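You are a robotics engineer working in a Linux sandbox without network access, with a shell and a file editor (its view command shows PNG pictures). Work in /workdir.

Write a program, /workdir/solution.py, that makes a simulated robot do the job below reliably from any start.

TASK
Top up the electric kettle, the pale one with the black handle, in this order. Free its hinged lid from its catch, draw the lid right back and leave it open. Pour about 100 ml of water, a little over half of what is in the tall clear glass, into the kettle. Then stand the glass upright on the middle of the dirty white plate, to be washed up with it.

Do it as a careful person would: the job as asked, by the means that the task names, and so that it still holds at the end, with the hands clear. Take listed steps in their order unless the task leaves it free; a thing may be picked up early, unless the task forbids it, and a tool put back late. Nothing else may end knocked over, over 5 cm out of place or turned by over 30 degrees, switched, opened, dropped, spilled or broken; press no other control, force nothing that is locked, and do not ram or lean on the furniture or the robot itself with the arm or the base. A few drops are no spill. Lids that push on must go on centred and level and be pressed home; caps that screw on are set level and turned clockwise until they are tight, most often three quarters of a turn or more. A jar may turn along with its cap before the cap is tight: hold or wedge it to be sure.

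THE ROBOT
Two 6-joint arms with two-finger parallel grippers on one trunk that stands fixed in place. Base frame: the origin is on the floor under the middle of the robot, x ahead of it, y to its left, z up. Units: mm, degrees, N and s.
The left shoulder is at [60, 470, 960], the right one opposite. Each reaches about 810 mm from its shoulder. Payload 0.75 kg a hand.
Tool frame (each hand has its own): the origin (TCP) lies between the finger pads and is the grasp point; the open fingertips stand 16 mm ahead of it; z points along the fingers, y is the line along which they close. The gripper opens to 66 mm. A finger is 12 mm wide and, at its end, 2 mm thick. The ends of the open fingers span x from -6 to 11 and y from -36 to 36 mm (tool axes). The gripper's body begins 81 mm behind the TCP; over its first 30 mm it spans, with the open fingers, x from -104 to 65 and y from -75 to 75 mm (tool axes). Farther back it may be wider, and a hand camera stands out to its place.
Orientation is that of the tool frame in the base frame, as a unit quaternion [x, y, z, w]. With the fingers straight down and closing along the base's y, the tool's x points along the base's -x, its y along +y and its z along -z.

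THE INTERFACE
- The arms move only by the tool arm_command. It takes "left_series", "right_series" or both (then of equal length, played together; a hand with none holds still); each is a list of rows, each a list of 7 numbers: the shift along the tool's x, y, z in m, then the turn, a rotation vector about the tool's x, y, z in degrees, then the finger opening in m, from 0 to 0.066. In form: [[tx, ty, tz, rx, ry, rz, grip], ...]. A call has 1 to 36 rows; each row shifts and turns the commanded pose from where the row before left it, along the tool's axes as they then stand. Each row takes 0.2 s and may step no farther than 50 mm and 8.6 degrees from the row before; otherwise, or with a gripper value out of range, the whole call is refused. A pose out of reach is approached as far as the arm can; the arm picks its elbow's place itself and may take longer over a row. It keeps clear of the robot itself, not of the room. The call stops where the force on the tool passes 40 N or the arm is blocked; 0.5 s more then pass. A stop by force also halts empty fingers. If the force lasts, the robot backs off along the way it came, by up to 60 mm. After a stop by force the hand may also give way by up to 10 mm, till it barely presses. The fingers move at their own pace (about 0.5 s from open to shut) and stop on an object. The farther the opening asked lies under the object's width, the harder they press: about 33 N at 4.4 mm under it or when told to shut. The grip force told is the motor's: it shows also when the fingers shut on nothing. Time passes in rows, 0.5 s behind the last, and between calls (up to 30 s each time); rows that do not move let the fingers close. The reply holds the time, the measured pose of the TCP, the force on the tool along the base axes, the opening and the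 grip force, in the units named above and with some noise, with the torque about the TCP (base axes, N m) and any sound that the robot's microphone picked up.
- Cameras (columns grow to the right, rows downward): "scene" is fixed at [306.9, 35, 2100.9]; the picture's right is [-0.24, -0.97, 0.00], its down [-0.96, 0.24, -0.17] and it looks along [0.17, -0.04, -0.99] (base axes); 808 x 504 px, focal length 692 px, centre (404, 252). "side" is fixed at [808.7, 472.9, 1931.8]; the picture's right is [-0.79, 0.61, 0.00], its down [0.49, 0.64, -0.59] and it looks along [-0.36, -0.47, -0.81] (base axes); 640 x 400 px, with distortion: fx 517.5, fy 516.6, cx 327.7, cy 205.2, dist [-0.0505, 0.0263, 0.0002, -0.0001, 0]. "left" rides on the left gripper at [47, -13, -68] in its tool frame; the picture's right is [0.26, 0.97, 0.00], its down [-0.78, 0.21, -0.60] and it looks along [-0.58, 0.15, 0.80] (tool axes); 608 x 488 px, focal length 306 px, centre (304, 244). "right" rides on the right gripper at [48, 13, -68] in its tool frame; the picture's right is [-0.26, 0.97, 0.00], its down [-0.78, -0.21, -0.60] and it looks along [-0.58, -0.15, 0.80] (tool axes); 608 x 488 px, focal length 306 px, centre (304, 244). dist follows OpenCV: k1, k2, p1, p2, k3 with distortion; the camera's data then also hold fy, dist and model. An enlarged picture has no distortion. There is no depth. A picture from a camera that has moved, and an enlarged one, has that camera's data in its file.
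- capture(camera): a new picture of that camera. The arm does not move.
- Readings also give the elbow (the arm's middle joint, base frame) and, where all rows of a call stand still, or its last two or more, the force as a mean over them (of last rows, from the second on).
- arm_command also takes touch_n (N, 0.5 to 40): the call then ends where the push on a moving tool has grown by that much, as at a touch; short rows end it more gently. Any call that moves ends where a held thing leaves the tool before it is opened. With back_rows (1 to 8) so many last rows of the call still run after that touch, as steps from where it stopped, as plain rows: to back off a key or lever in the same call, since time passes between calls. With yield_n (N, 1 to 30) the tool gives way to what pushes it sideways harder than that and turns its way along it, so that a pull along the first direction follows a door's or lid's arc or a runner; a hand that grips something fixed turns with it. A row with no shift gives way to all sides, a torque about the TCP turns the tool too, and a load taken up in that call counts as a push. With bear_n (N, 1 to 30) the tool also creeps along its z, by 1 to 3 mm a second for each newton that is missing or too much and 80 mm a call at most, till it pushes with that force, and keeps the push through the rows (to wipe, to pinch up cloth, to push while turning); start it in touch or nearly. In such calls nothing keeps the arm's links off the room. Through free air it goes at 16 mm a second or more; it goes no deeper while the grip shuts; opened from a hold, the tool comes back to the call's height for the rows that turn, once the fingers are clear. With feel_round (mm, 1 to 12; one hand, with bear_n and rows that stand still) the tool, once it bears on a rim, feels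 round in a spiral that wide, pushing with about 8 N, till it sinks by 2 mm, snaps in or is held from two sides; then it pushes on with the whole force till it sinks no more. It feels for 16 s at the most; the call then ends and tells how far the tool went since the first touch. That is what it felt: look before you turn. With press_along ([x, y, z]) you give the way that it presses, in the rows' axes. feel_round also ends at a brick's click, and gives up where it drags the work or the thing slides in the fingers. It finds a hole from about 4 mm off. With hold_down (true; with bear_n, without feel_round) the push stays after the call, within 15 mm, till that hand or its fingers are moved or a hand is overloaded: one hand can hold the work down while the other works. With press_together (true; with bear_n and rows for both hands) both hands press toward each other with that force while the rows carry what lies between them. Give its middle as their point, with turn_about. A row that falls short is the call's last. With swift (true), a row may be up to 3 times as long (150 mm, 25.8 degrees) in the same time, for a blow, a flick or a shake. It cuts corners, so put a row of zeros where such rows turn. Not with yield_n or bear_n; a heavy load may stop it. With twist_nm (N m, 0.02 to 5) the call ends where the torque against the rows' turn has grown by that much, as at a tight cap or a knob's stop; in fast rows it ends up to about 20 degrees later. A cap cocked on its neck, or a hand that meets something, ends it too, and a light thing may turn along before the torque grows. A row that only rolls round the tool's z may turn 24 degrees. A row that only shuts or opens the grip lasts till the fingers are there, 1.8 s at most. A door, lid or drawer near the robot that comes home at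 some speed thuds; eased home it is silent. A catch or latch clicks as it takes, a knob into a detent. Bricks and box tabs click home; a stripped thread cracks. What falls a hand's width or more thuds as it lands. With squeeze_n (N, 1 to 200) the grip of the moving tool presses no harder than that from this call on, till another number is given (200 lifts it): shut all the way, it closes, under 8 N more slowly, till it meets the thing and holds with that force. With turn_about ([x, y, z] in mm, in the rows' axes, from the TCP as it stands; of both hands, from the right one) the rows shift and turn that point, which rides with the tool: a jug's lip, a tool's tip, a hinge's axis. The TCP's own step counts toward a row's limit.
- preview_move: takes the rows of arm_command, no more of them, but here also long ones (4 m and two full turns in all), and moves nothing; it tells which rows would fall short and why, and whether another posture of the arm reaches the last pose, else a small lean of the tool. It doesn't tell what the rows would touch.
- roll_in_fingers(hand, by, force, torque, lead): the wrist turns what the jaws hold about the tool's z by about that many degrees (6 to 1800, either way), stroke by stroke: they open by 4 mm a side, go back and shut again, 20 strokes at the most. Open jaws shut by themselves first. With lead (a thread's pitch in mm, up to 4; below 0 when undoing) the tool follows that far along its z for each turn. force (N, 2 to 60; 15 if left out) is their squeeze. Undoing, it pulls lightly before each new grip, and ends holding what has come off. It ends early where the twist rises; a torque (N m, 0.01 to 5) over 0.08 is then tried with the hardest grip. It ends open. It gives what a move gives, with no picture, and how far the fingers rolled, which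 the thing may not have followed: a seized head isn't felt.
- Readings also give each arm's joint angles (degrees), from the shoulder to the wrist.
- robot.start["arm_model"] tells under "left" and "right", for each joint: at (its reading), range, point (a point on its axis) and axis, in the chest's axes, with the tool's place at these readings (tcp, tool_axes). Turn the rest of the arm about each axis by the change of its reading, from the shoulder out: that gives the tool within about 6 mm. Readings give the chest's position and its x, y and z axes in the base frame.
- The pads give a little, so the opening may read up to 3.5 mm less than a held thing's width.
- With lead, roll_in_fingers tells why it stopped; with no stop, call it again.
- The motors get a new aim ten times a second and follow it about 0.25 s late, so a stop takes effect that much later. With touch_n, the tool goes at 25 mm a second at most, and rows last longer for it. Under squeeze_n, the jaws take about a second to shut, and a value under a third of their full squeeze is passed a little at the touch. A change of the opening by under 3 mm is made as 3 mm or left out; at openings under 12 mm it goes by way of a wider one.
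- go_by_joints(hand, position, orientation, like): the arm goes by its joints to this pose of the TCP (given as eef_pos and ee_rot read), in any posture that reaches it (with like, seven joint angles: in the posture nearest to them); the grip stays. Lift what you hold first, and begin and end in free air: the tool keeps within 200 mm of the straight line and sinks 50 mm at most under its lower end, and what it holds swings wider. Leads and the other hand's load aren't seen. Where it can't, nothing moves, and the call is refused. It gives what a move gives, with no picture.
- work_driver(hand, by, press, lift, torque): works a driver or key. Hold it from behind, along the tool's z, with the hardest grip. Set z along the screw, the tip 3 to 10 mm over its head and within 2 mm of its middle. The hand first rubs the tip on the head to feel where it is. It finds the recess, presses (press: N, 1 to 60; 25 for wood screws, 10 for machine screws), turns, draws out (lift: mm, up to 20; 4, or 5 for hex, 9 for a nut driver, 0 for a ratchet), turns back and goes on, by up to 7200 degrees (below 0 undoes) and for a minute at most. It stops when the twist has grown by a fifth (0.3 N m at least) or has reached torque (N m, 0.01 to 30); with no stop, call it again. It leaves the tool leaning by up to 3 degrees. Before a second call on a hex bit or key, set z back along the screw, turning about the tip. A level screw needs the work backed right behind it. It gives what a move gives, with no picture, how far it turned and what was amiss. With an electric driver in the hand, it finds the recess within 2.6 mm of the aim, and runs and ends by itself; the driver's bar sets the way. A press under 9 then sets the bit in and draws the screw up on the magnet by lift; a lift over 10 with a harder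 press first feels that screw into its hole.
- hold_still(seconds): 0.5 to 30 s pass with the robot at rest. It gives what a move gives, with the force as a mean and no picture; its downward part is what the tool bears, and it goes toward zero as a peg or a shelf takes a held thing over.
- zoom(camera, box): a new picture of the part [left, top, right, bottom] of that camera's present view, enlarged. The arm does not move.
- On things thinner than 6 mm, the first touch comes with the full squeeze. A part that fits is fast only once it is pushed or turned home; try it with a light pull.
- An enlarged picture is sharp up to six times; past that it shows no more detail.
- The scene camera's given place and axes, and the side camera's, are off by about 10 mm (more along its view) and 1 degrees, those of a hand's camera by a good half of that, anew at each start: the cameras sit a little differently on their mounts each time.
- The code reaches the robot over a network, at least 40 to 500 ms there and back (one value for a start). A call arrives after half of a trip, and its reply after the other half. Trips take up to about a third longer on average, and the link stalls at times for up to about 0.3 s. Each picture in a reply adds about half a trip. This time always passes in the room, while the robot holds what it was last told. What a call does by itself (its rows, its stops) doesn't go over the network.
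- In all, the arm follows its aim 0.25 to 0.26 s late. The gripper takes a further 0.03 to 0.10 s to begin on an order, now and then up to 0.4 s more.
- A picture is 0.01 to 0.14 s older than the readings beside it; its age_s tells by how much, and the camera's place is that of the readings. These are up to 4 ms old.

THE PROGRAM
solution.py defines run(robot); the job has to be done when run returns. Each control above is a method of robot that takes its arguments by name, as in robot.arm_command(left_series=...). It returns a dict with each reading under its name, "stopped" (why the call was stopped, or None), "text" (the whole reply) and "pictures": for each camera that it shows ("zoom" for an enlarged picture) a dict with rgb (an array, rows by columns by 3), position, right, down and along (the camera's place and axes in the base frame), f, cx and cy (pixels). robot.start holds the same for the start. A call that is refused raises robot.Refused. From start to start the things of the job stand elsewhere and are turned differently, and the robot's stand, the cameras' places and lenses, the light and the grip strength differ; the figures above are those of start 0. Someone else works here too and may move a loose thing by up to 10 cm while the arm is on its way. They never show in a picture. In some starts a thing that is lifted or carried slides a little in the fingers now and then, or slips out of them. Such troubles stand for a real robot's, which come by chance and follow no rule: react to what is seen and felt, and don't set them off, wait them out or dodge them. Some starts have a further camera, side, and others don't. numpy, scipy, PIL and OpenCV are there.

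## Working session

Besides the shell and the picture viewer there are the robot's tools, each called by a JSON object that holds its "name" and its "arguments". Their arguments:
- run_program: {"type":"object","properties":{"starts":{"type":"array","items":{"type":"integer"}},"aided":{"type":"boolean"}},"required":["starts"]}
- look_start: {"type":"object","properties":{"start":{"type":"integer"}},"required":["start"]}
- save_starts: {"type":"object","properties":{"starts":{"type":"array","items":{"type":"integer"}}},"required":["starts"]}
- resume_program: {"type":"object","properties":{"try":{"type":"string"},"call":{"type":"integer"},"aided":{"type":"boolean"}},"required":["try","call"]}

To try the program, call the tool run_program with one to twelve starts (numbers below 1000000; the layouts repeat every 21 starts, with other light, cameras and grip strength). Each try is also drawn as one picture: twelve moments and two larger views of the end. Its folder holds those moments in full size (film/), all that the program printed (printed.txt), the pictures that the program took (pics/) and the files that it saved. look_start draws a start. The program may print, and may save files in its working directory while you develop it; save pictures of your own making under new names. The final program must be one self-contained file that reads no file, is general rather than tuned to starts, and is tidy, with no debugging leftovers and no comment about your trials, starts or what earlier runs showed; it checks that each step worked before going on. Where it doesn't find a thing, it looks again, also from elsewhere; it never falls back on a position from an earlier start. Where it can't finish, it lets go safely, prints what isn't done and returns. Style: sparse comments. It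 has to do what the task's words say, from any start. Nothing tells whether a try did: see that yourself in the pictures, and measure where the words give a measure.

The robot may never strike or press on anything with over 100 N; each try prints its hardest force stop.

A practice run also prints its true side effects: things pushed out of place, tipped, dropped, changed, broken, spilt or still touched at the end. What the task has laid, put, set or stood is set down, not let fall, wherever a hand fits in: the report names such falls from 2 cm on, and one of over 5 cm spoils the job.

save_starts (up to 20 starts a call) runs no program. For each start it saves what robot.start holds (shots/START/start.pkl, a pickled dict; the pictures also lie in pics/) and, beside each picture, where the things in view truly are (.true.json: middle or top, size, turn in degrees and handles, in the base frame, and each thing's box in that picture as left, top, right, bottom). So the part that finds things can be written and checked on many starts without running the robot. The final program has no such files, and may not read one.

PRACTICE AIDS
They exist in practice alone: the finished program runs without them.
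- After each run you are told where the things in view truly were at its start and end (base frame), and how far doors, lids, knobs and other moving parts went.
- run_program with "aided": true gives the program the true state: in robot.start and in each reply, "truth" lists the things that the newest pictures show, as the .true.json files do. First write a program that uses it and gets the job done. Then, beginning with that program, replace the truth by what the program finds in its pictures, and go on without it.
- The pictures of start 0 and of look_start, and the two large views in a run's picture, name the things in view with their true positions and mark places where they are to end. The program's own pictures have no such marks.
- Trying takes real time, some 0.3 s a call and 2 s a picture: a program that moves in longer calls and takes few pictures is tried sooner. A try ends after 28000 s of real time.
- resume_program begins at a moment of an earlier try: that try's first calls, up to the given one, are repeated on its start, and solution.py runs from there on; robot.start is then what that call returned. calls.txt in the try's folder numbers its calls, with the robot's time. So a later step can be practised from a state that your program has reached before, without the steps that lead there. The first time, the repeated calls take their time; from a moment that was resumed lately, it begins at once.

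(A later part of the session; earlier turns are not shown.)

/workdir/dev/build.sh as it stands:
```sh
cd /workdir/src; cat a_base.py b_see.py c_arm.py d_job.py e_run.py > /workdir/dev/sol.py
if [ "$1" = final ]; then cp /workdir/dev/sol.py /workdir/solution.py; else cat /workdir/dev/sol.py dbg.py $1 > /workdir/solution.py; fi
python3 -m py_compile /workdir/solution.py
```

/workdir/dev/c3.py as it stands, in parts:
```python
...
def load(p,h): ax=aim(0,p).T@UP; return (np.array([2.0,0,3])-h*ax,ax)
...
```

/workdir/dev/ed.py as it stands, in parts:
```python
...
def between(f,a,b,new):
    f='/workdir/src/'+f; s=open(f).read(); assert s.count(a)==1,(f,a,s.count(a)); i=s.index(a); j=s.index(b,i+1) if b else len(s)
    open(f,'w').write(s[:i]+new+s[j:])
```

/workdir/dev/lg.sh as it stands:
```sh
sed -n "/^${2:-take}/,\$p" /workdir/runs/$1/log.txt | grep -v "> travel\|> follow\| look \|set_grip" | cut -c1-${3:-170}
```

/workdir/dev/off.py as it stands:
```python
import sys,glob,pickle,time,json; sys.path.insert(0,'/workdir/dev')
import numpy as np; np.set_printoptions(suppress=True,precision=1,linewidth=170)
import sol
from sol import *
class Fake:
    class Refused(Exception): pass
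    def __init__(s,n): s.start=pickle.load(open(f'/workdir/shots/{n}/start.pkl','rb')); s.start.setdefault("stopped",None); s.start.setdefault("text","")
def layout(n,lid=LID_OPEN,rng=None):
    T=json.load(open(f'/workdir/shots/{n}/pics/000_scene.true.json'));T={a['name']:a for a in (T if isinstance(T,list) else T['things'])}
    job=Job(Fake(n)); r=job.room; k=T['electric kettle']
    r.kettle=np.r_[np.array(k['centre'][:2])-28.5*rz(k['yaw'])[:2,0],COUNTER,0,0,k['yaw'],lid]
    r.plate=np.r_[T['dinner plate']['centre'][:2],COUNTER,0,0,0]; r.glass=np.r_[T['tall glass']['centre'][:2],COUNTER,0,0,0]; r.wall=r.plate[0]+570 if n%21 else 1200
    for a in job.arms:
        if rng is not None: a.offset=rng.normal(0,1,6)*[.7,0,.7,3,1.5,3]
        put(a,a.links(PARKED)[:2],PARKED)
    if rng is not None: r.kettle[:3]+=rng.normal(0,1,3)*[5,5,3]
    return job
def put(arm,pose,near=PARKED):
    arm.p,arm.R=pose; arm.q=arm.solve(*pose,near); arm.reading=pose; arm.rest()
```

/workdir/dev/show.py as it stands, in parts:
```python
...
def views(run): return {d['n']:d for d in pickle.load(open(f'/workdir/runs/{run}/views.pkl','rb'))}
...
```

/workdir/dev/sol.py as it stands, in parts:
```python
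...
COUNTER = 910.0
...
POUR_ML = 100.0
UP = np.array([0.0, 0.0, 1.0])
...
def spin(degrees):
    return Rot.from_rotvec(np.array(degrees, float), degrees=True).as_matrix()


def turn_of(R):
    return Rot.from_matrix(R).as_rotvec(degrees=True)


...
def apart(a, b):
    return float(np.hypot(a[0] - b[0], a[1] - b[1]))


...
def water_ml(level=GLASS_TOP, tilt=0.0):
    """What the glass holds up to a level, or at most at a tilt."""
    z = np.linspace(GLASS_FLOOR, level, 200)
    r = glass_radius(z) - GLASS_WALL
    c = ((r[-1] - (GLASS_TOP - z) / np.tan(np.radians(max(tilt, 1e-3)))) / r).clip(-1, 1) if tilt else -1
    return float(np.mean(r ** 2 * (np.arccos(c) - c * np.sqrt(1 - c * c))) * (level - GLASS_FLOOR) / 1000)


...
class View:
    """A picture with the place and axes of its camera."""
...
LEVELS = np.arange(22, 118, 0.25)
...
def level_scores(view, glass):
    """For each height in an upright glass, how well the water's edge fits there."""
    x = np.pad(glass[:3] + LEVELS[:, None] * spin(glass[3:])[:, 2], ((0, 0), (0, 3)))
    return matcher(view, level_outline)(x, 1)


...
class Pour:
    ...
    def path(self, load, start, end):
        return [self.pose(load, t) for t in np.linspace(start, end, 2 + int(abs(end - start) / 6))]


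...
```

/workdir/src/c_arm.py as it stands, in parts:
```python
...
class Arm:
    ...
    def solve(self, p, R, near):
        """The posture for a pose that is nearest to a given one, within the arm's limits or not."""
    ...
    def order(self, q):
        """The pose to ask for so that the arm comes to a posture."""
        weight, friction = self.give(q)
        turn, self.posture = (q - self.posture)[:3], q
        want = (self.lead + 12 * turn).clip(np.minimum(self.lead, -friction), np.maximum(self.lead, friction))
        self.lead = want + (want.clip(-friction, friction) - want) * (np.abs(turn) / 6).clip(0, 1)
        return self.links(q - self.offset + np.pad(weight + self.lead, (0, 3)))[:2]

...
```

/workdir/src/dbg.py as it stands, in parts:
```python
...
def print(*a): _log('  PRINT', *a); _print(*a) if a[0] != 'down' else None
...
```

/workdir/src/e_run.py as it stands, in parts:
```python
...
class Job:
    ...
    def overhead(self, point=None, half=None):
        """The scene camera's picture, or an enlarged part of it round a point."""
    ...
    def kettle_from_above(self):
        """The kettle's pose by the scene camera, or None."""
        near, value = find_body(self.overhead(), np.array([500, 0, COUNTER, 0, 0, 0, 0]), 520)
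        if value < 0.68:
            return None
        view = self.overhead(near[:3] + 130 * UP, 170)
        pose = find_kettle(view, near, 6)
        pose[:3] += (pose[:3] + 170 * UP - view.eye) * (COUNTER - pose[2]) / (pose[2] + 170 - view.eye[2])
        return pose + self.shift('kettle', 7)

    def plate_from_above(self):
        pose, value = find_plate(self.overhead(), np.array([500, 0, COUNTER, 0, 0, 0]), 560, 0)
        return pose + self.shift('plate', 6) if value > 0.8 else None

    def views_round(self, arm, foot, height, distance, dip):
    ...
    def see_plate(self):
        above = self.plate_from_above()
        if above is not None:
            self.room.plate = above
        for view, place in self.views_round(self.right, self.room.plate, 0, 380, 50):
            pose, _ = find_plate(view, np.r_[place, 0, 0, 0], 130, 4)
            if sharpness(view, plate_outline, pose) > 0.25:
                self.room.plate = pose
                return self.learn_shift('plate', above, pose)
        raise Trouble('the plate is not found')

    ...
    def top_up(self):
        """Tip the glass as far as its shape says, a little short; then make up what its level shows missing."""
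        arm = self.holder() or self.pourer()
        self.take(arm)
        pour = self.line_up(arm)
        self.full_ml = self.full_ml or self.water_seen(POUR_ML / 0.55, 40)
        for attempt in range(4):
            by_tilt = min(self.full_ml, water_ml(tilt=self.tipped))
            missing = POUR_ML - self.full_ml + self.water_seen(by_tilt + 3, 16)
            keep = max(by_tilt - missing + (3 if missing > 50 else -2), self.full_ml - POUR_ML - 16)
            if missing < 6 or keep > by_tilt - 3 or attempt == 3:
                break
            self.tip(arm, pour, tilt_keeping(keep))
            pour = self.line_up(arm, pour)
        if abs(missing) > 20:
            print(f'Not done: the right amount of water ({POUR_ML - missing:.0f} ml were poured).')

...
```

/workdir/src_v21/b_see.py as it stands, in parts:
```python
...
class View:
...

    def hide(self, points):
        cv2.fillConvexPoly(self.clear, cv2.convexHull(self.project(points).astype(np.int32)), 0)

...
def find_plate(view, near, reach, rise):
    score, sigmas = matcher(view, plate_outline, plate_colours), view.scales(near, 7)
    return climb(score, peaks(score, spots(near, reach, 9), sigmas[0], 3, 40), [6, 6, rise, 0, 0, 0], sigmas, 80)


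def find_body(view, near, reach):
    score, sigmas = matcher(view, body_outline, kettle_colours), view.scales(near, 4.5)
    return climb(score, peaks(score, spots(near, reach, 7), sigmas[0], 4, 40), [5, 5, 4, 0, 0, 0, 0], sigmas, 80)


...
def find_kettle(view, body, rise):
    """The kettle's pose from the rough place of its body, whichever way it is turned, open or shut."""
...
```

```bash
cd /workdir; python3 - <<'E'
import sys; sys.path.insert(0,'/workdir/dev'); from ed import *
between('c_arm.py','    def send(self','        for i in range(0, len(rows), 36)','''    def rows_to(self, q):
        (p0, R0), self.sent = self.sent, self.order(q)
        shift, turn = self.sent[0] - p0, turn_of(R0.T @ self.sent[1])
        n = 1 + int(max(np.linalg.norm(shift) / 48, np.linalg.norm(turn) / 8.4))
        return [np.r_[shift @ R0 @ spin(turn * i / n) / n / 1000, turn / n, self.grip / 1000].tolist() for i in range(n)]

    def send(self, poses, **options):
        """One row to a pose, or more where the forearm has to roll far."""
        rows, self.posture = [], self.solve(*self.goal, self.q)
        for self.goal in poses:
            end = self.solve(*self.goal, self.posture)
            for q in np.linspace(self.posture, end, 2 + int(abs(end[3] - self.posture[3]) / 15))[1:]:
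                rows += self.rows_to(q)
''')
E
sh dev/build.sh; sh dev/lg.sh 025_start56 top_up 200 | grep -v "likeness\|settle" | sed -n '18,75p'
```

```text
  #48 held_outline [530.1  -3.  953.6  -1.4   0.9   0. ] sharp 0.17 err [-3.7 -2.2  5.5] tilt 2
  #49 level 80.8 ml 168.9 score 0.41
  -> see_load [(([1.9, 0.3, 3.4]), ([-55.4,   0. , -14.5]), 60.3)]
pick_up left
see_glass left
  #51 glass_outline [537.3   3.  912.5   0.    0.    0. ] sharp 0.25 err [3.3 1.  2.5] tilt 0
grasp left 0 [537.3   3.  912.5]
  #53 glass_outline [537.    4.4 912.8   0.    0.    0. ] sharp 0.20 err [3.  2.4 2.8] tilt 0
  #55 glass_outline [537.3   2.8 912.5   0.    0.    0. ] sharp 0.21 err [3.3 0.8 2.5] tilt 0
  #57 glass_outline [538.1   2.4 912.3   0.    0.    0. ] sharp 0.16 err [4.1 0.4 2.3] tilt 0
  #59 held_outline [541.5   0.6 913.4  -0.5  -0.8  -0. ] sharp 0.14 err [5.4 0.2 3.3] tilt 0
  #60 level 82.5 ml 173.4 score 0.47
  -> see_load [(([3.9, 0.3, 5.6]), ([-55.4,  -0.2, -14.6]), 61.0)]
  #62 held_outline [540.1   1.9 954.4   0.1  -0.9  -0. ] sharp 0.11 err [ 5.9 -1.2  5.4] tilt 1
  #63 level 80.8 ml 168.9 score 0.48
  -> see_load [(([2.8, 0.3, 4.1]), ([-55.2,  -0.6, -15.3]), 60.3)]
line_up left
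carry left
  #65 held_outline [ 643.5  418.1 1035.7    0.8   -0.8   -0. ] sharp 0.18 err [ 3.5 -1.   4.7] tilt 1
  #66 level 80.5 ml 168.3 score 0.50
  -> see_load [(([ 6.8, -0.5,  2.9]), ([-55.1,  -0.4, -15.8]), 60.3)]
  -> water_seen (None, np.float64(168.9), 0.0)
  -> water_seen (None, np.float64(168.9), 0.0)
tip left <<run_path>.Pour object at 0x7fd86323f7d0> 77.91356891926692
  #68 held_outline [ 653.   429.  1130.3   53.2  -27.    -0.7] sharp 0.20 err [ 3.3 -1.5  2.2] tilt 60
  -> see_load [(([ 8.9, -0.4,  3.7]), ([-54.9,  -0.3, -16.6]), 60.3)]
line_up left <<run_path>.Pour object at 0x7fd86323f7d0>
  #70 held_outline [ 644.5  418.1 1037.5    1.7    0.1    0. ] sharp 0.18 err [ 4.7 -1.1  4.5] tilt 1
  #71 level 44.5 ml 77.5 score 0.49
  -> see_load [(([ 7.1, -0.4,  3.2]), ([-55. ,  -0.4, -16. ]), 60.3)]
  -> water_seen (None, np.float64(77.5), 77.8142249793721)
tip left <<run_path>.Pour object at 0x7fd86323f7d0> 79.05026007909296
  #73 held_outline [ 654.3  426.1 1149.5   61.   -31.8   -3.2] sharp 0.17 err [ 4.  -1.8  1.6] tilt 69
  -> see_load [(([ 9. , -0.3,  5.3]), ([-54. ,   0. , -19.1]), 60.3)]
line_up left <<run_path>.Pour object at 0x7fd86323f7d0>
  #75 held_outline [ 645.6  414.4 1040.8   -0.1   -0.2   -0. ] sharp 0.17 err [ 5.3 -1.5  9.8] tilt 4
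  #76 level 34.5 ml 52.7 score 0.49
  -> see_load [(([5.6, 0.3, 5.4]), ([-53.7,   1.1, -19.9]), 60.3)]
  -> water_seen (None, np.float64(52.7), 79.34378686653965)
stand_glass
take right
set_down left [538.1   2.4 910. ]
carry left
  #78 held_outline [540.    1.  955.7  -1.6  -2.9  -0. ] sharp 0.17 err [ 4.3 -0.9  3.6] tilt 3
  #79 level 40.0 ml 66.3 score 0.50
  -> see_load [(([11.2, -0.2,  7.1]), ([-52.5,   0.3, -23. ]), 60.3)]
pick_up right
see_glass right
  #81 glass_outline [528.6   0.4 914.4   0.    0.    0. ] sharp 0.30 err [-4.4 -2.6  4.4] tilt 0
grasp right 0 [528.6   0.4 914.4]
  #83 glass_outline [529.    1.1 913.1   0.    0.    0. ] sharp 0.24 err [-4.  -1.9  3.1] tilt 0
  #85 glass_outline [528.9   2.1 912.8   0.    0.    0. ] sharp 0.24 err [-4.1 -0.9  2.8] tilt 0
  #87 glass_outline [529.    1.5 912.9   0.    0.    0. ] sharp 0.18 err [-4.  -1.5  2.9] tilt 0
  #89 held_outline [529.9   2.2 915.    0.4  -0.4   0. ] sharp 0.15 err [-3.6 -2.3  5. ] tilt 0
  #90 level 40.8 ml 68.2 score 0.43
  -> see_load [(([ 2.1, -0.1,  3.1]), ([-55.4,  -0.2, -14.6]), 60.6)]
  #92 held_outline [530.    0.8 958.8  -0.2   0.2   0. ] sharp 0.13 err [-3.7 -1.9  3.8] tilt 1
  #93 level 42.0 ml 71.3 score 0.41
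```

```bash
cd /workdir; cat > dev/ml.py <<'E'
import sys,glob,pickle; sys.path.insert(0,'/workdir/dev')
import numpy as np, cv2
from sol import *
def view(r):
    v=View(dict(rgb=cv2.imdecode(r['png'],1),f=r['f'],cx=r['centre'][0],cy=r['centre'][1],position=r['eye'],right=r['axes'][:,0],down=r['axes'][:,1],along=r['axes'][:,2]))
    v.clear=np.unpackbits(r['clear'])[:v.clear.size].reshape(v.clear.shape).astype(np.float32); return v
if __name__=='__main__':
  for d in sorted(glob.glob(f'/workdir/runs/{sys.argv[1]}_*')):
    L=pickle.load(open(d+'/views.pkl','rb')); o=[]
    for r in L:
        if r['name']=='glass_outline':
            s=level_scores(view(r),r['pose']); o.append(f"{water_ml(LEVELS[s.argmax()]):.0f}")
        if r['name']=='level_outline':
            o.append(f"[{water_ml(r['pose'][2]-r['glass'][2]):.0f}]")
    print(d[-12:],*o)
E
python3 dev/ml.py 025
```

```text
/025_start42 180 180 180 161 175 175 [173] [175] [175] 110 178 179 108 102 180 177 [180] [181] [162] [80] [71] 92 91 88 87 [86] [86] [86] 92
/025_start44 177 177 176 173 175 [169] [169] [164] [75] [84] 87 88 83 82 [82] [80] [80] 86
/025_start48 178 177 171 173 170 [166] [167] [167] [72] [66] 82 91 84 78 [72] [72] [74] 81
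/025_start54 178 178 175 173 173 [174] [170] [170] [72] [75] 84 87 81 81 [82] [71] [71] 83
/025_start55 179 134 175 174 94 [172] [175] [171] [76] [78] 81 86 79 78 [71] [71] [74] 81
/025_start56 179 180 164 32 113 [170] [171] [169] 178 173 173 175 [173] [169] [168] [77] [53] [66] 71 81 73 71 [68] [71] [60] 71
/025_start60 177 177 174 175 173 [170] [169] [168] [75] [69] [76] 81
/025_start61 178 178 162 176 175 [173] [173] [176] [43] [42] [77] 82
```

```bash
cd /workdir; python3 - <<'E'
import sys; sys.path.insert(0,'/workdir/dev'); from ed import *
sub('e_run.py','''            keep = max(by_tilt - missing + (3 if missing > 50 else -2), self.full_ml - POUR_ML - 16)
            if missing < 6 or''','''            keep = max(by_tilt - missing - 2, self.full_ml - POUR_ML - 16)
            if missing < 8 or''')
sub('e_run.py','''"""Tip the glass as far as its shape says, a little short; then make up what its level shows missing."""''','''"""Tip the glass as far as its shape says; then make up what its level shows missing."""''')
E
for s in 55 60; do grep -n "plate" runs/025_start$s/log.txt | cut -c1-170; sh dev/lg.sh 025_start$s stand_glass 200 | tail -14; done
```

```text
54:see_plate
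55:  #13 find_plate [ 547.9 -284.6  910.     0.     0.     0. ] 0.99
56:  -> plate_from_above [ 547.9 -284.6  910.     0.     0.     0. ]
59:  #15 find_plate [ 527.6 -272.8  916.     0.     0.     0. ] 1.03
60:  #16 plate_outline [ 527.6 -272.8  916.     0.     0.     0. ] sharp 0.51 err [-2.4 -2.8  6. ]
203:  #66 find_plate [ 547.7 -284.6  910.     0.     0.     0. ] 0.98
204:  -> plate_from_above [ 527.5 -272.9  916.     0.     0.     0. ]
205:set_down right [ 527.5 -272.9  922. ] <bound method Job.plate_middle of <<run_path>.Job object at 0x7fd0225ad550>>
208:  #67 find_plate [ 554.7 -281.1  910.     0.     0.     0. ] 0.91
209:  -> plate_from_above [ 534.5 -269.4  916.     0.     0.     0. ]
228:  #73 find_plate [ 547.9 -284.5  910.     0.     0.     0. ] 0.99
229:  -> plate_from_above [ 527.6 -272.8  916.     0.     0.     0. ]
  -> plate_from_above [ 527.5 -272.9  916.     0.     0.     0. ]
set_down right [ 527.5 -272.9  922. ] <bound method Job.plate_middle of <<run_path>.Job object at 0x7fd0225ad550>>
carry right
  #67 find_plate [ 554.7 -281.1  910.     0.     0.     0. ] 0.91
  -> plate_from_above [ 534.5 -269.4  916.     0.     0.     0. ]
  #69 held_outline [ 527.  -272.1  971.2    0.1    0.    -0. ] sharp 0.16 err [-3.  -0.3  1.2] tilt 1
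  #70 level 43.2 ml 74.4 score 0.38
  -> see_load [(([2.4, 0. , 3.9]), ([-55.4,   0.1, -14.5]), 61.5)]
  -> settle ('right', ([ 23.1,   5.5, 124. ,   0.6, -24.7,  -0.5]), ([0.3, 1. , 2. ]), ([-0.1, -0.2,  0.1]), 'lead', ([1.2, 8.8, 4.3]))
see_glass right
  #72 glass_outline [ 535.2 -268.8  918.4    0.     0.     0. ] sharp 0.31 err [-2.8 -1.8  2.4] tilt 0
  #73 find_plate [ 547.9 -284.5  910.     0.     0.     0. ] 0.99
  -> plate_from_above [ 527.6 -272.8  916.     0.     0.     0. ]
  likeness 0.98
54:see_plate
55:  #13 find_plate [ 443.3 -340.2  910.     0.     0.     0. ] 0.68
56:  -> plate_from_above None
59:  #15 find_plate [ 433.5 -317.1  907.9    0.     0.     0. ] 0.85
60:  #16 plate_outline [ 433.5 -317.1  907.9    0.     0.     0. ] sharp 0.51 err [ 3.5  2.9 -2.1]
177:  #54 find_plate [ 434.9 -337.7  910.     0.     0.     0. ] 0.69
178:  -> plate_from_above None
179:set_down right [ 433.5 -317.1  913.9] <bound method Job.plate_middle of <<run_path>.Job object at 0x7fd6a0e39550>>
182:  #55 find_plate [ 440.7 -337.   910.     0.     0.     0. ] 0.78
183:  -> plate_from_above None
200:  #61 find_plate [ 439.5 -337.5  910.     0.     0.     0. ] 0.67
201:  -> plate_from_above None
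  -> plate_from_above None
set_down right [ 433.5 -317.1  913.9] <bound method Job.plate_middle of <<run_path>.Job object at 0x7fd6a0e39550>>
carry right
  #55 find_plate [ 440.7 -337.   910.     0.     0.     0. ] 0.78
  -> plate_from_above None
  #57 held_outline [ 435.  -319.6  964.5   -0.5   -1.1   -0. ] sharp 0.21 err [-4.4  1.   2.5] tilt 2
  #58 level 43.8 ml 75.7 score 0.50
  -> see_load [(([ 9.7, -0.1,  3.9]), ([-54.8,   0.2, -16.7]), 60.5)]
  -> settle ('right', ([  43.9,   -5.9,  136.7, -102.3,   50. ,  130.2]), ([ 0.4, -1.8,  0.7]), ([-0.1, -0.3, -0.7]), 'lead', ([-1.2,  7.9,  4.3]))
see_glass right
  #60 glass_outline [ 435.5 -319.6  918.     0.     0.     0. ] sharp 0.30 err [-4.5 -0.6  2. ] tilt 0
  #61 find_plate [ 439.5 -337.5  910.     0.     0.     0. ] 0.67
  -> plate_from_above None
  likeness 0.99
```

```bash
cd /workdir; python3 dev/show.py s=0.9 c=2 025_start60 13 54 55 61
```

```text
(no output)
```

View /workdir/pics/z.png

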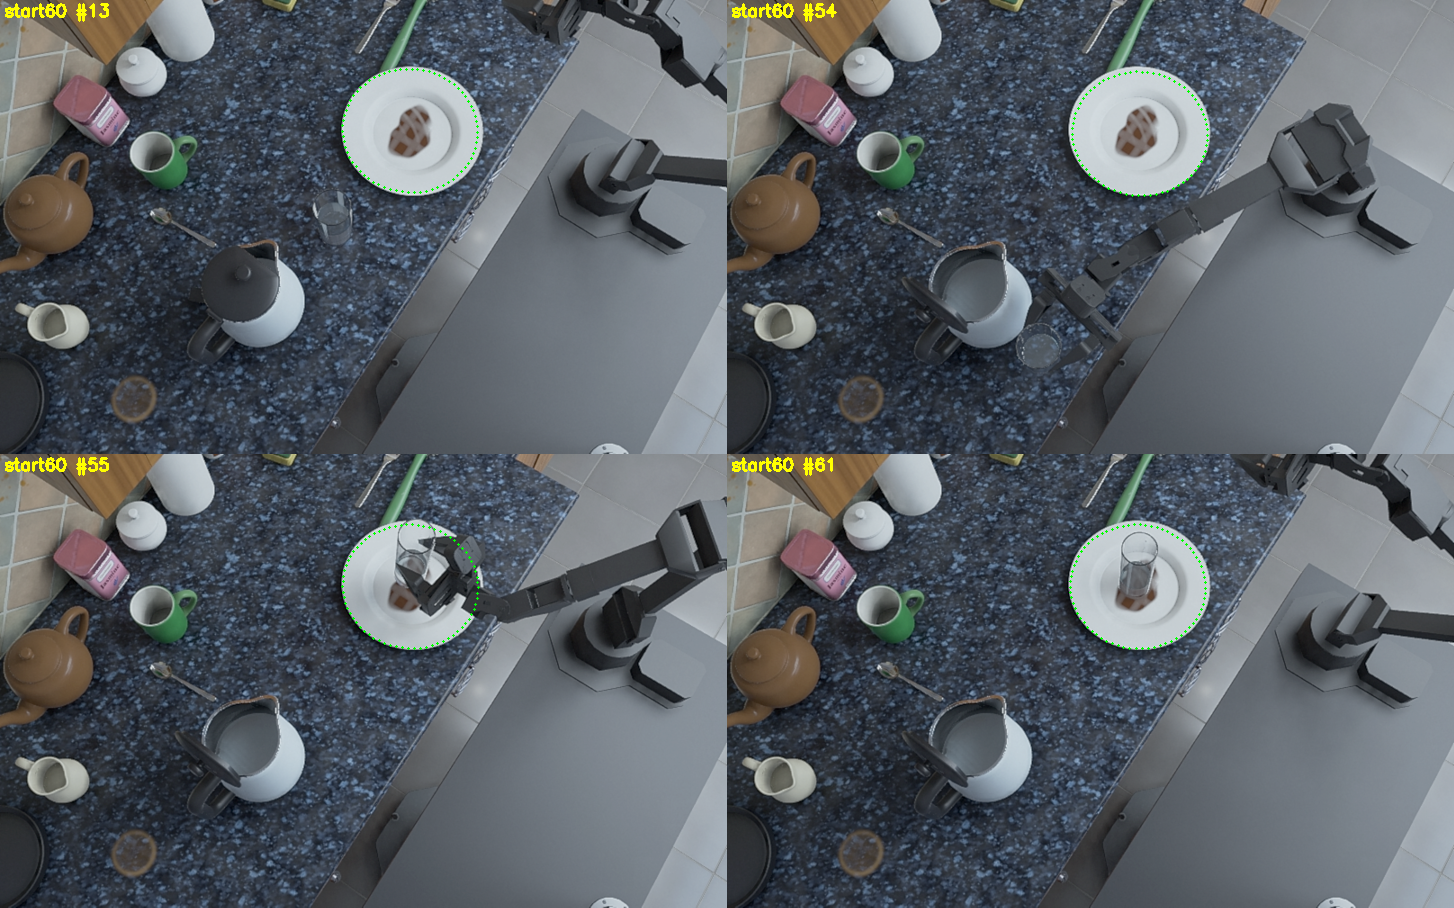

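```bash
cd /workdir; python3 - <<'E'
import sys; sys.path.insert(0,'/workdir/dev'); from ed import *
sub('e_run.py','''        view = self.overhead(near[:3] + 130 * UP, 170)
        pose = find_kettle(view, near, 6)
        pose[:3] += (pose[:3] + 170 * UP - view.eye) * (COUNTER - pose[2]) / (pose[2] + 170 - view.eye[2])
        return pose + self.shift('kettle', 7)
''','''        view = self.overhead(near[:3] + 130 * UP, 170)
        return view.on_counter(find_kettle(view, near, 6), 170) + self.shift('kettle', 7)
''')
sub('e_run.py','''        pose, value = find_plate(self.overhead(), np.array([500, 0, COUNTER, 0, 0, 0]), 560, 0)
        return pose + self.shift('plate', 6) if value > 0.8 else None
''','''        view = self.overhead()
        pose, value = find_plate(view, np.array([500, 0, COUNTER, 0, 0, 0]), 560, 18)
        return view.on_counter(pose, 24) + self.shift('plate', 6) if value > 0.8 else None
''')
sub('b_see.py','''    def hide(self, points):
''','''    def on_counter(self, pose, height):
        """A pose slid to the counter along the line of sight to a height in the thing."""
        sight = pose[:3] + height * UP - self.eye
        return np.r_[pose[:3] + sight * (COUNTER - pose[2]) / sight[2], pose[3:]]

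    def hide(self, points):
''')
sub('e_run.py','''        above = self.plate_from_above()
        if above is not None:
            self.room.plate = above
        return''','''        above = self.plate_from_above()
        if above is not None and apart(above, self.room.plate) > 14:
            self.room.plate = above
        return''')
E
sh dev/build.sh; cat > dev/p1.py <<'E'
from off import *
from ml import view
for n in range(40):
    st=pickle.load(open(f'/workdir/shots/{n}/start.pkl','rb')); v=View(st['pictures']['scene'])
    job=layout(n); p,val=find_plate(v,np.array([500,0,COUNTER,0,0,0]),560,18); kb,kv=find_body(v,np.array([500,0,COUNTER,0,0,0,0]),520)
    print(n,f'{val:.2f} z{p[2]-910:.0f}',(v.on_counter(p,24)-job.room.plate)[:2],f'k{kv:.2f}',(kb-job.room.kettle)[:3],end=' | ' if n%2==0 else '\n')
for d in sorted(glob.glob('/workdir/runs/025_*')):
    o=[]
    for r in pickle.load(open(d+'/views.pkl','rb')):
        if r['name']=='plate_outline' and r['eye'][2]>1700:
            v=view(r); p,val=find_plate(v,np.array([500,0,COUNTER,0,0,0]),560,18); o.append(f'{val:.2f}{v.on_counter(p,24)[:2]}')
    print(d[-12:],*o)
E
cd dev; python3 p1.py
```

```text
0 1.12 z-13 [-7.  32.5] k0.93 [-3.  24.8 -0.2] | 1 1.13 z16 [12.  15.1] k0.97 [ 8.  16.6  3. ]
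2 1.09 z9 [-20.8  -8.9] k0.93 [-14.3  -7.7  -1.6] | 3 1.14 z20 [10.3 26.5] k0.92 [ 7.4 29.7  6.5]
4 1.10 z-12 [-16.8   9.9] k0.95 [-11.3  -1.4  -0. ] | 5 1.14 z13 [-18.1 -14.7] k0.97 [-21.4 -15.8   1. ]
6 1.16 z16 [33.3 -2.3] k0.95 [28.2 -4.   5.5] | 7 1.12 z17 [-50.1  -3.8] k0.91 [-44.7  -2.8  11.5]
8 1.16 z26 [ 0.6 13.3] k0.95 [-8.6 13.7  6. ] | 9 1.10 z13 [-20.8   9.5] k0.93 [-19.6   5.6  10.2]
10 1.13 z21 [ 17.4 -16.2] k0.98 [  4.9 -13.2   0.9] | 11 1.14 z14 [-0.3 22.1] k0.96 [-0.5 24.4  8.4]
12 1.15 z-11 [14.5 -5.7] k0.94 [  9.5 -22.1  -1.6] | 13 1.12 z7 [12. 13.] k0.93 [19.9  7.1  7.5]
14 1.13 z3 [10.1 -0.1] k0.93 [-1.3 -6.5  2.3] | 15 1.16 z16 [ 5.7 13.1] k0.96 [ 2.7 11.5  8.3]
16 1.14 z12 [-24.7   5. ] k0.99 [-24.5   4.1   1. ] | 17 1.16 z5 [-5.5  4.2] k0.96 [-7.1  0.1  3.6]
18 1.14 z-9 [11.7 13.6] k0.85 [11.6  0.2 -3.3] | 19 1.09 z19 [-5.  16.2] k0.80 [-7.3 18.5 11.1]
20 1.15 z37 [17.7 17.8] k0.90 [ 4.8 23.8 13.7] | 21 1.04 z19 [ -3.7 -18.6] k0.90 [ -9.7 -11.6   4.9]
22 1.15 z0 [9.8 2.1] k0.99 [ 4.5 -0.6 -0.7] | 23 1.13 z12 [10.  -9.6] k0.93 [ 7.2 -4.8  4.2]
24 1.13 z-2 [ 4.3 16.2] k0.97 [ 4.4 11.7  0.6] | 25 1.11 z11 [3.4 7.9] k0.91 [11.2  9.9  2. ]
26 1.15 z42 [ 14.2 -33.7] k0.88 [  3.3 -25.8   6.1] | 27 1.14 z-4 [-2.6 14.2] k0.83 [-0.9  1.3  1.3]
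28 1.16 z12 [-2.7  4.9] k0.92 [-3.8  0.5  1.1] | 29 1.16 z16 [  8.2 -12.9] k0.94 [  1.8 -15.4   2.5]
30 1.16 z14 [-9.6 -1.3] k0.98 [-10.   -3.8   7.9] | 31 1.11 z3 [-6.8 -0.1] k0.98 [-7.4 -6.4  0.3]
32 1.15 z19 [-2.  10.9] k0.88 [-2.7 14.   0.9] | 33 1.15 z3 [-15.3  -2.5] k0.95 [-17.4 -13.8   1.6]
34 1.15 z5 [-7.1  3.6] k0.94 [-6.9 -1.4  4.4] | 35 1.14 z10 [-7.6 20.2] k0.89 [-5.6 18.2  6.6]
36 1.15 z17 [24.1  6.1] k0.94 [25.   4.1  3.8] | 37 1.13 z16 [19.4 -1.9] k0.90 [15.2  1.3  2.3]
38 1.16 z29 [1.9 4.8] k0.96 [ 6.8 10.5  4.8] | 39 1.10 z-13 [-23.1  14.8] k0.86 [-23.3  -0.5  -3.8]
/025_start42 1.11[ 572.  -229.1] 1.11[ 571.9 -229.2] 1.11[ 573.8 -229.1] 1.11[ 572.  -229.1]
/025_start44 1.12[ 520.1 -262.1] 1.11[ 520.2 -262.2] 1.10[ 520.9 -261.7] 1.13[ 520.2 -262. ]
/025_start48 1.15[ 525.7 -268. ] 1.07[ 525.7 -269.6] 1.09[ 527.1 -265.4] 1.15[ 525.7 -268. ]
/025_start54 1.12[ 512.1 -250.7] 1.11[ 512.2 -250.6] 1.09[ 512.7 -250.3] 1.13[ 512.1 -250.7]
/025_start55 1.16[ 548.1 -284.7] 1.14[ 548.9 -283.4] 1.09[ 547.4 -284.6] 1.16[ 548.1 -284.6]
/025_start56 1.15[ 529.  -256.9] 1.13[ 529.8 -258.2] 1.13[ 529.3 -256.7] 1.15[ 529.  -256.9]
/025_start60 1.14[ 440.3 -342.2] 1.15[ 440.2 -341.8] 1.06[ 439.8 -341.3] 1.15[ 440.3 -342.2]
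/025_start61 1.14[ 439.8 -363.8] 1.03[ 440.5 -364.3] 1.11[ 440.1 -363.2] 1.14[ 439.8 -363.7]
```

```bash
cd /workdir; sed -i 's/apart(above, self.room.plate) > 14/apart(above, self.room.plate) > 8/' src/e_run.py; sh dev/build.sh; sh dev/lg.sh 025_start42 top_up 200 | sed -n '18,45p'
```

```text
  #42 level 83.0 ml 174.6 score 0.48
  -> see_load [(([4.2, 0.3, 5.2]), ([-55.5,  -0.2, -14.3]), 60.9)]
set_down right [528.2   0.  910. ]
carry right
  #44 held_outline [527.   -0.6 954.1  -0.7   1.    0. ] sharp 0.15 err [-5.7  0.3 -0.9] tilt 1
  #45 level 83.0 ml 174.6 score 0.50
  -> see_load [(([4.3, 0.1, 5.1]), ([-55.5,  -0.1, -14.2]), 60.9)]
  -> settle ('right', ([ 45.2,  29.6,  88.1,   0.9, -12.6,  -0.7]), ([-1.3, -0.5,  0.6]), ([-0.1, -0.7, -0.3]), 'lead', ([ 1.2, 11. ,  4.3]))
pick_up left
see_glass left
  #47 glass_outline [531.6   0.4 912.5   0.    0.    0. ] sharp 0.24 err [-1.4  0.4  2.5] tilt 0
grasp left 18 [531.6   0.4 912.5]
  #49 glass_outline [523.7   4.8 910.2   0.    0.    0. ] sharp 0.20 err [-9.3  4.8  0.2] tilt 0
  #51 glass_outline [525.9   3.5 909.7   0.    0.    0. ] sharp 0.14 err [-7.1  3.5 -0.3] tilt 0
see_glass left
  #53 glass_outline [531.    1.2 913.7   0.    0.    0. ] sharp 0.25 err [-2.   1.2  3.7] tilt 0
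grasp left 18 [531.    1.2 913.7]
  #55 glass_outline [525.3   3.  910.9   0.    0.    0. ] sharp 0.21 err [-7.7  3.   0.9] tilt 0
  #57 glass_outline [526.    3.1 909.7   0.    0.    0. ] sharp 0.16 err [-7.   3.1 -0.3] tilt 0
  #59 glass_outline [527.2   2.6 911.    0.    0.    0. ] sharp 0.17 err [-5.8  2.6  1. ] tilt 0
  -> settle ('left', ([ -53.5,   28.9,   94.5,  123.1,   30. , -134.1]), ([ 0.3,  0.4, -1.6]), ([ 0.1, -0.4,  0.4]), 'lead', ([-1.9, 10.7,  8.2]))
  #61 held_outline [530.4   2.  910.7  -0.5  -0.3  -0. ] sharp 0.15 err [-4.   1.7  0.7] tilt 0
  #62 level 85.2 ml 180.4 score 0.43
  -> see_load [(([3.5, 0. , 3.6]), ([-55.5,   0.2, -14.1]), 60.9)]
  #64 held_outline [529.6   3.7 951.   -0.2   0.9   0. ] sharp 0.18 err [-4.2  1.9  0.9] tilt 1
  #65 level 85.5 ml 181.0 score 0.40
  -> see_load [(([ 3.6, -0. ,  3.6]), ([-55.5,   0.5, -14.2]), 60.9)]
line_up left
```

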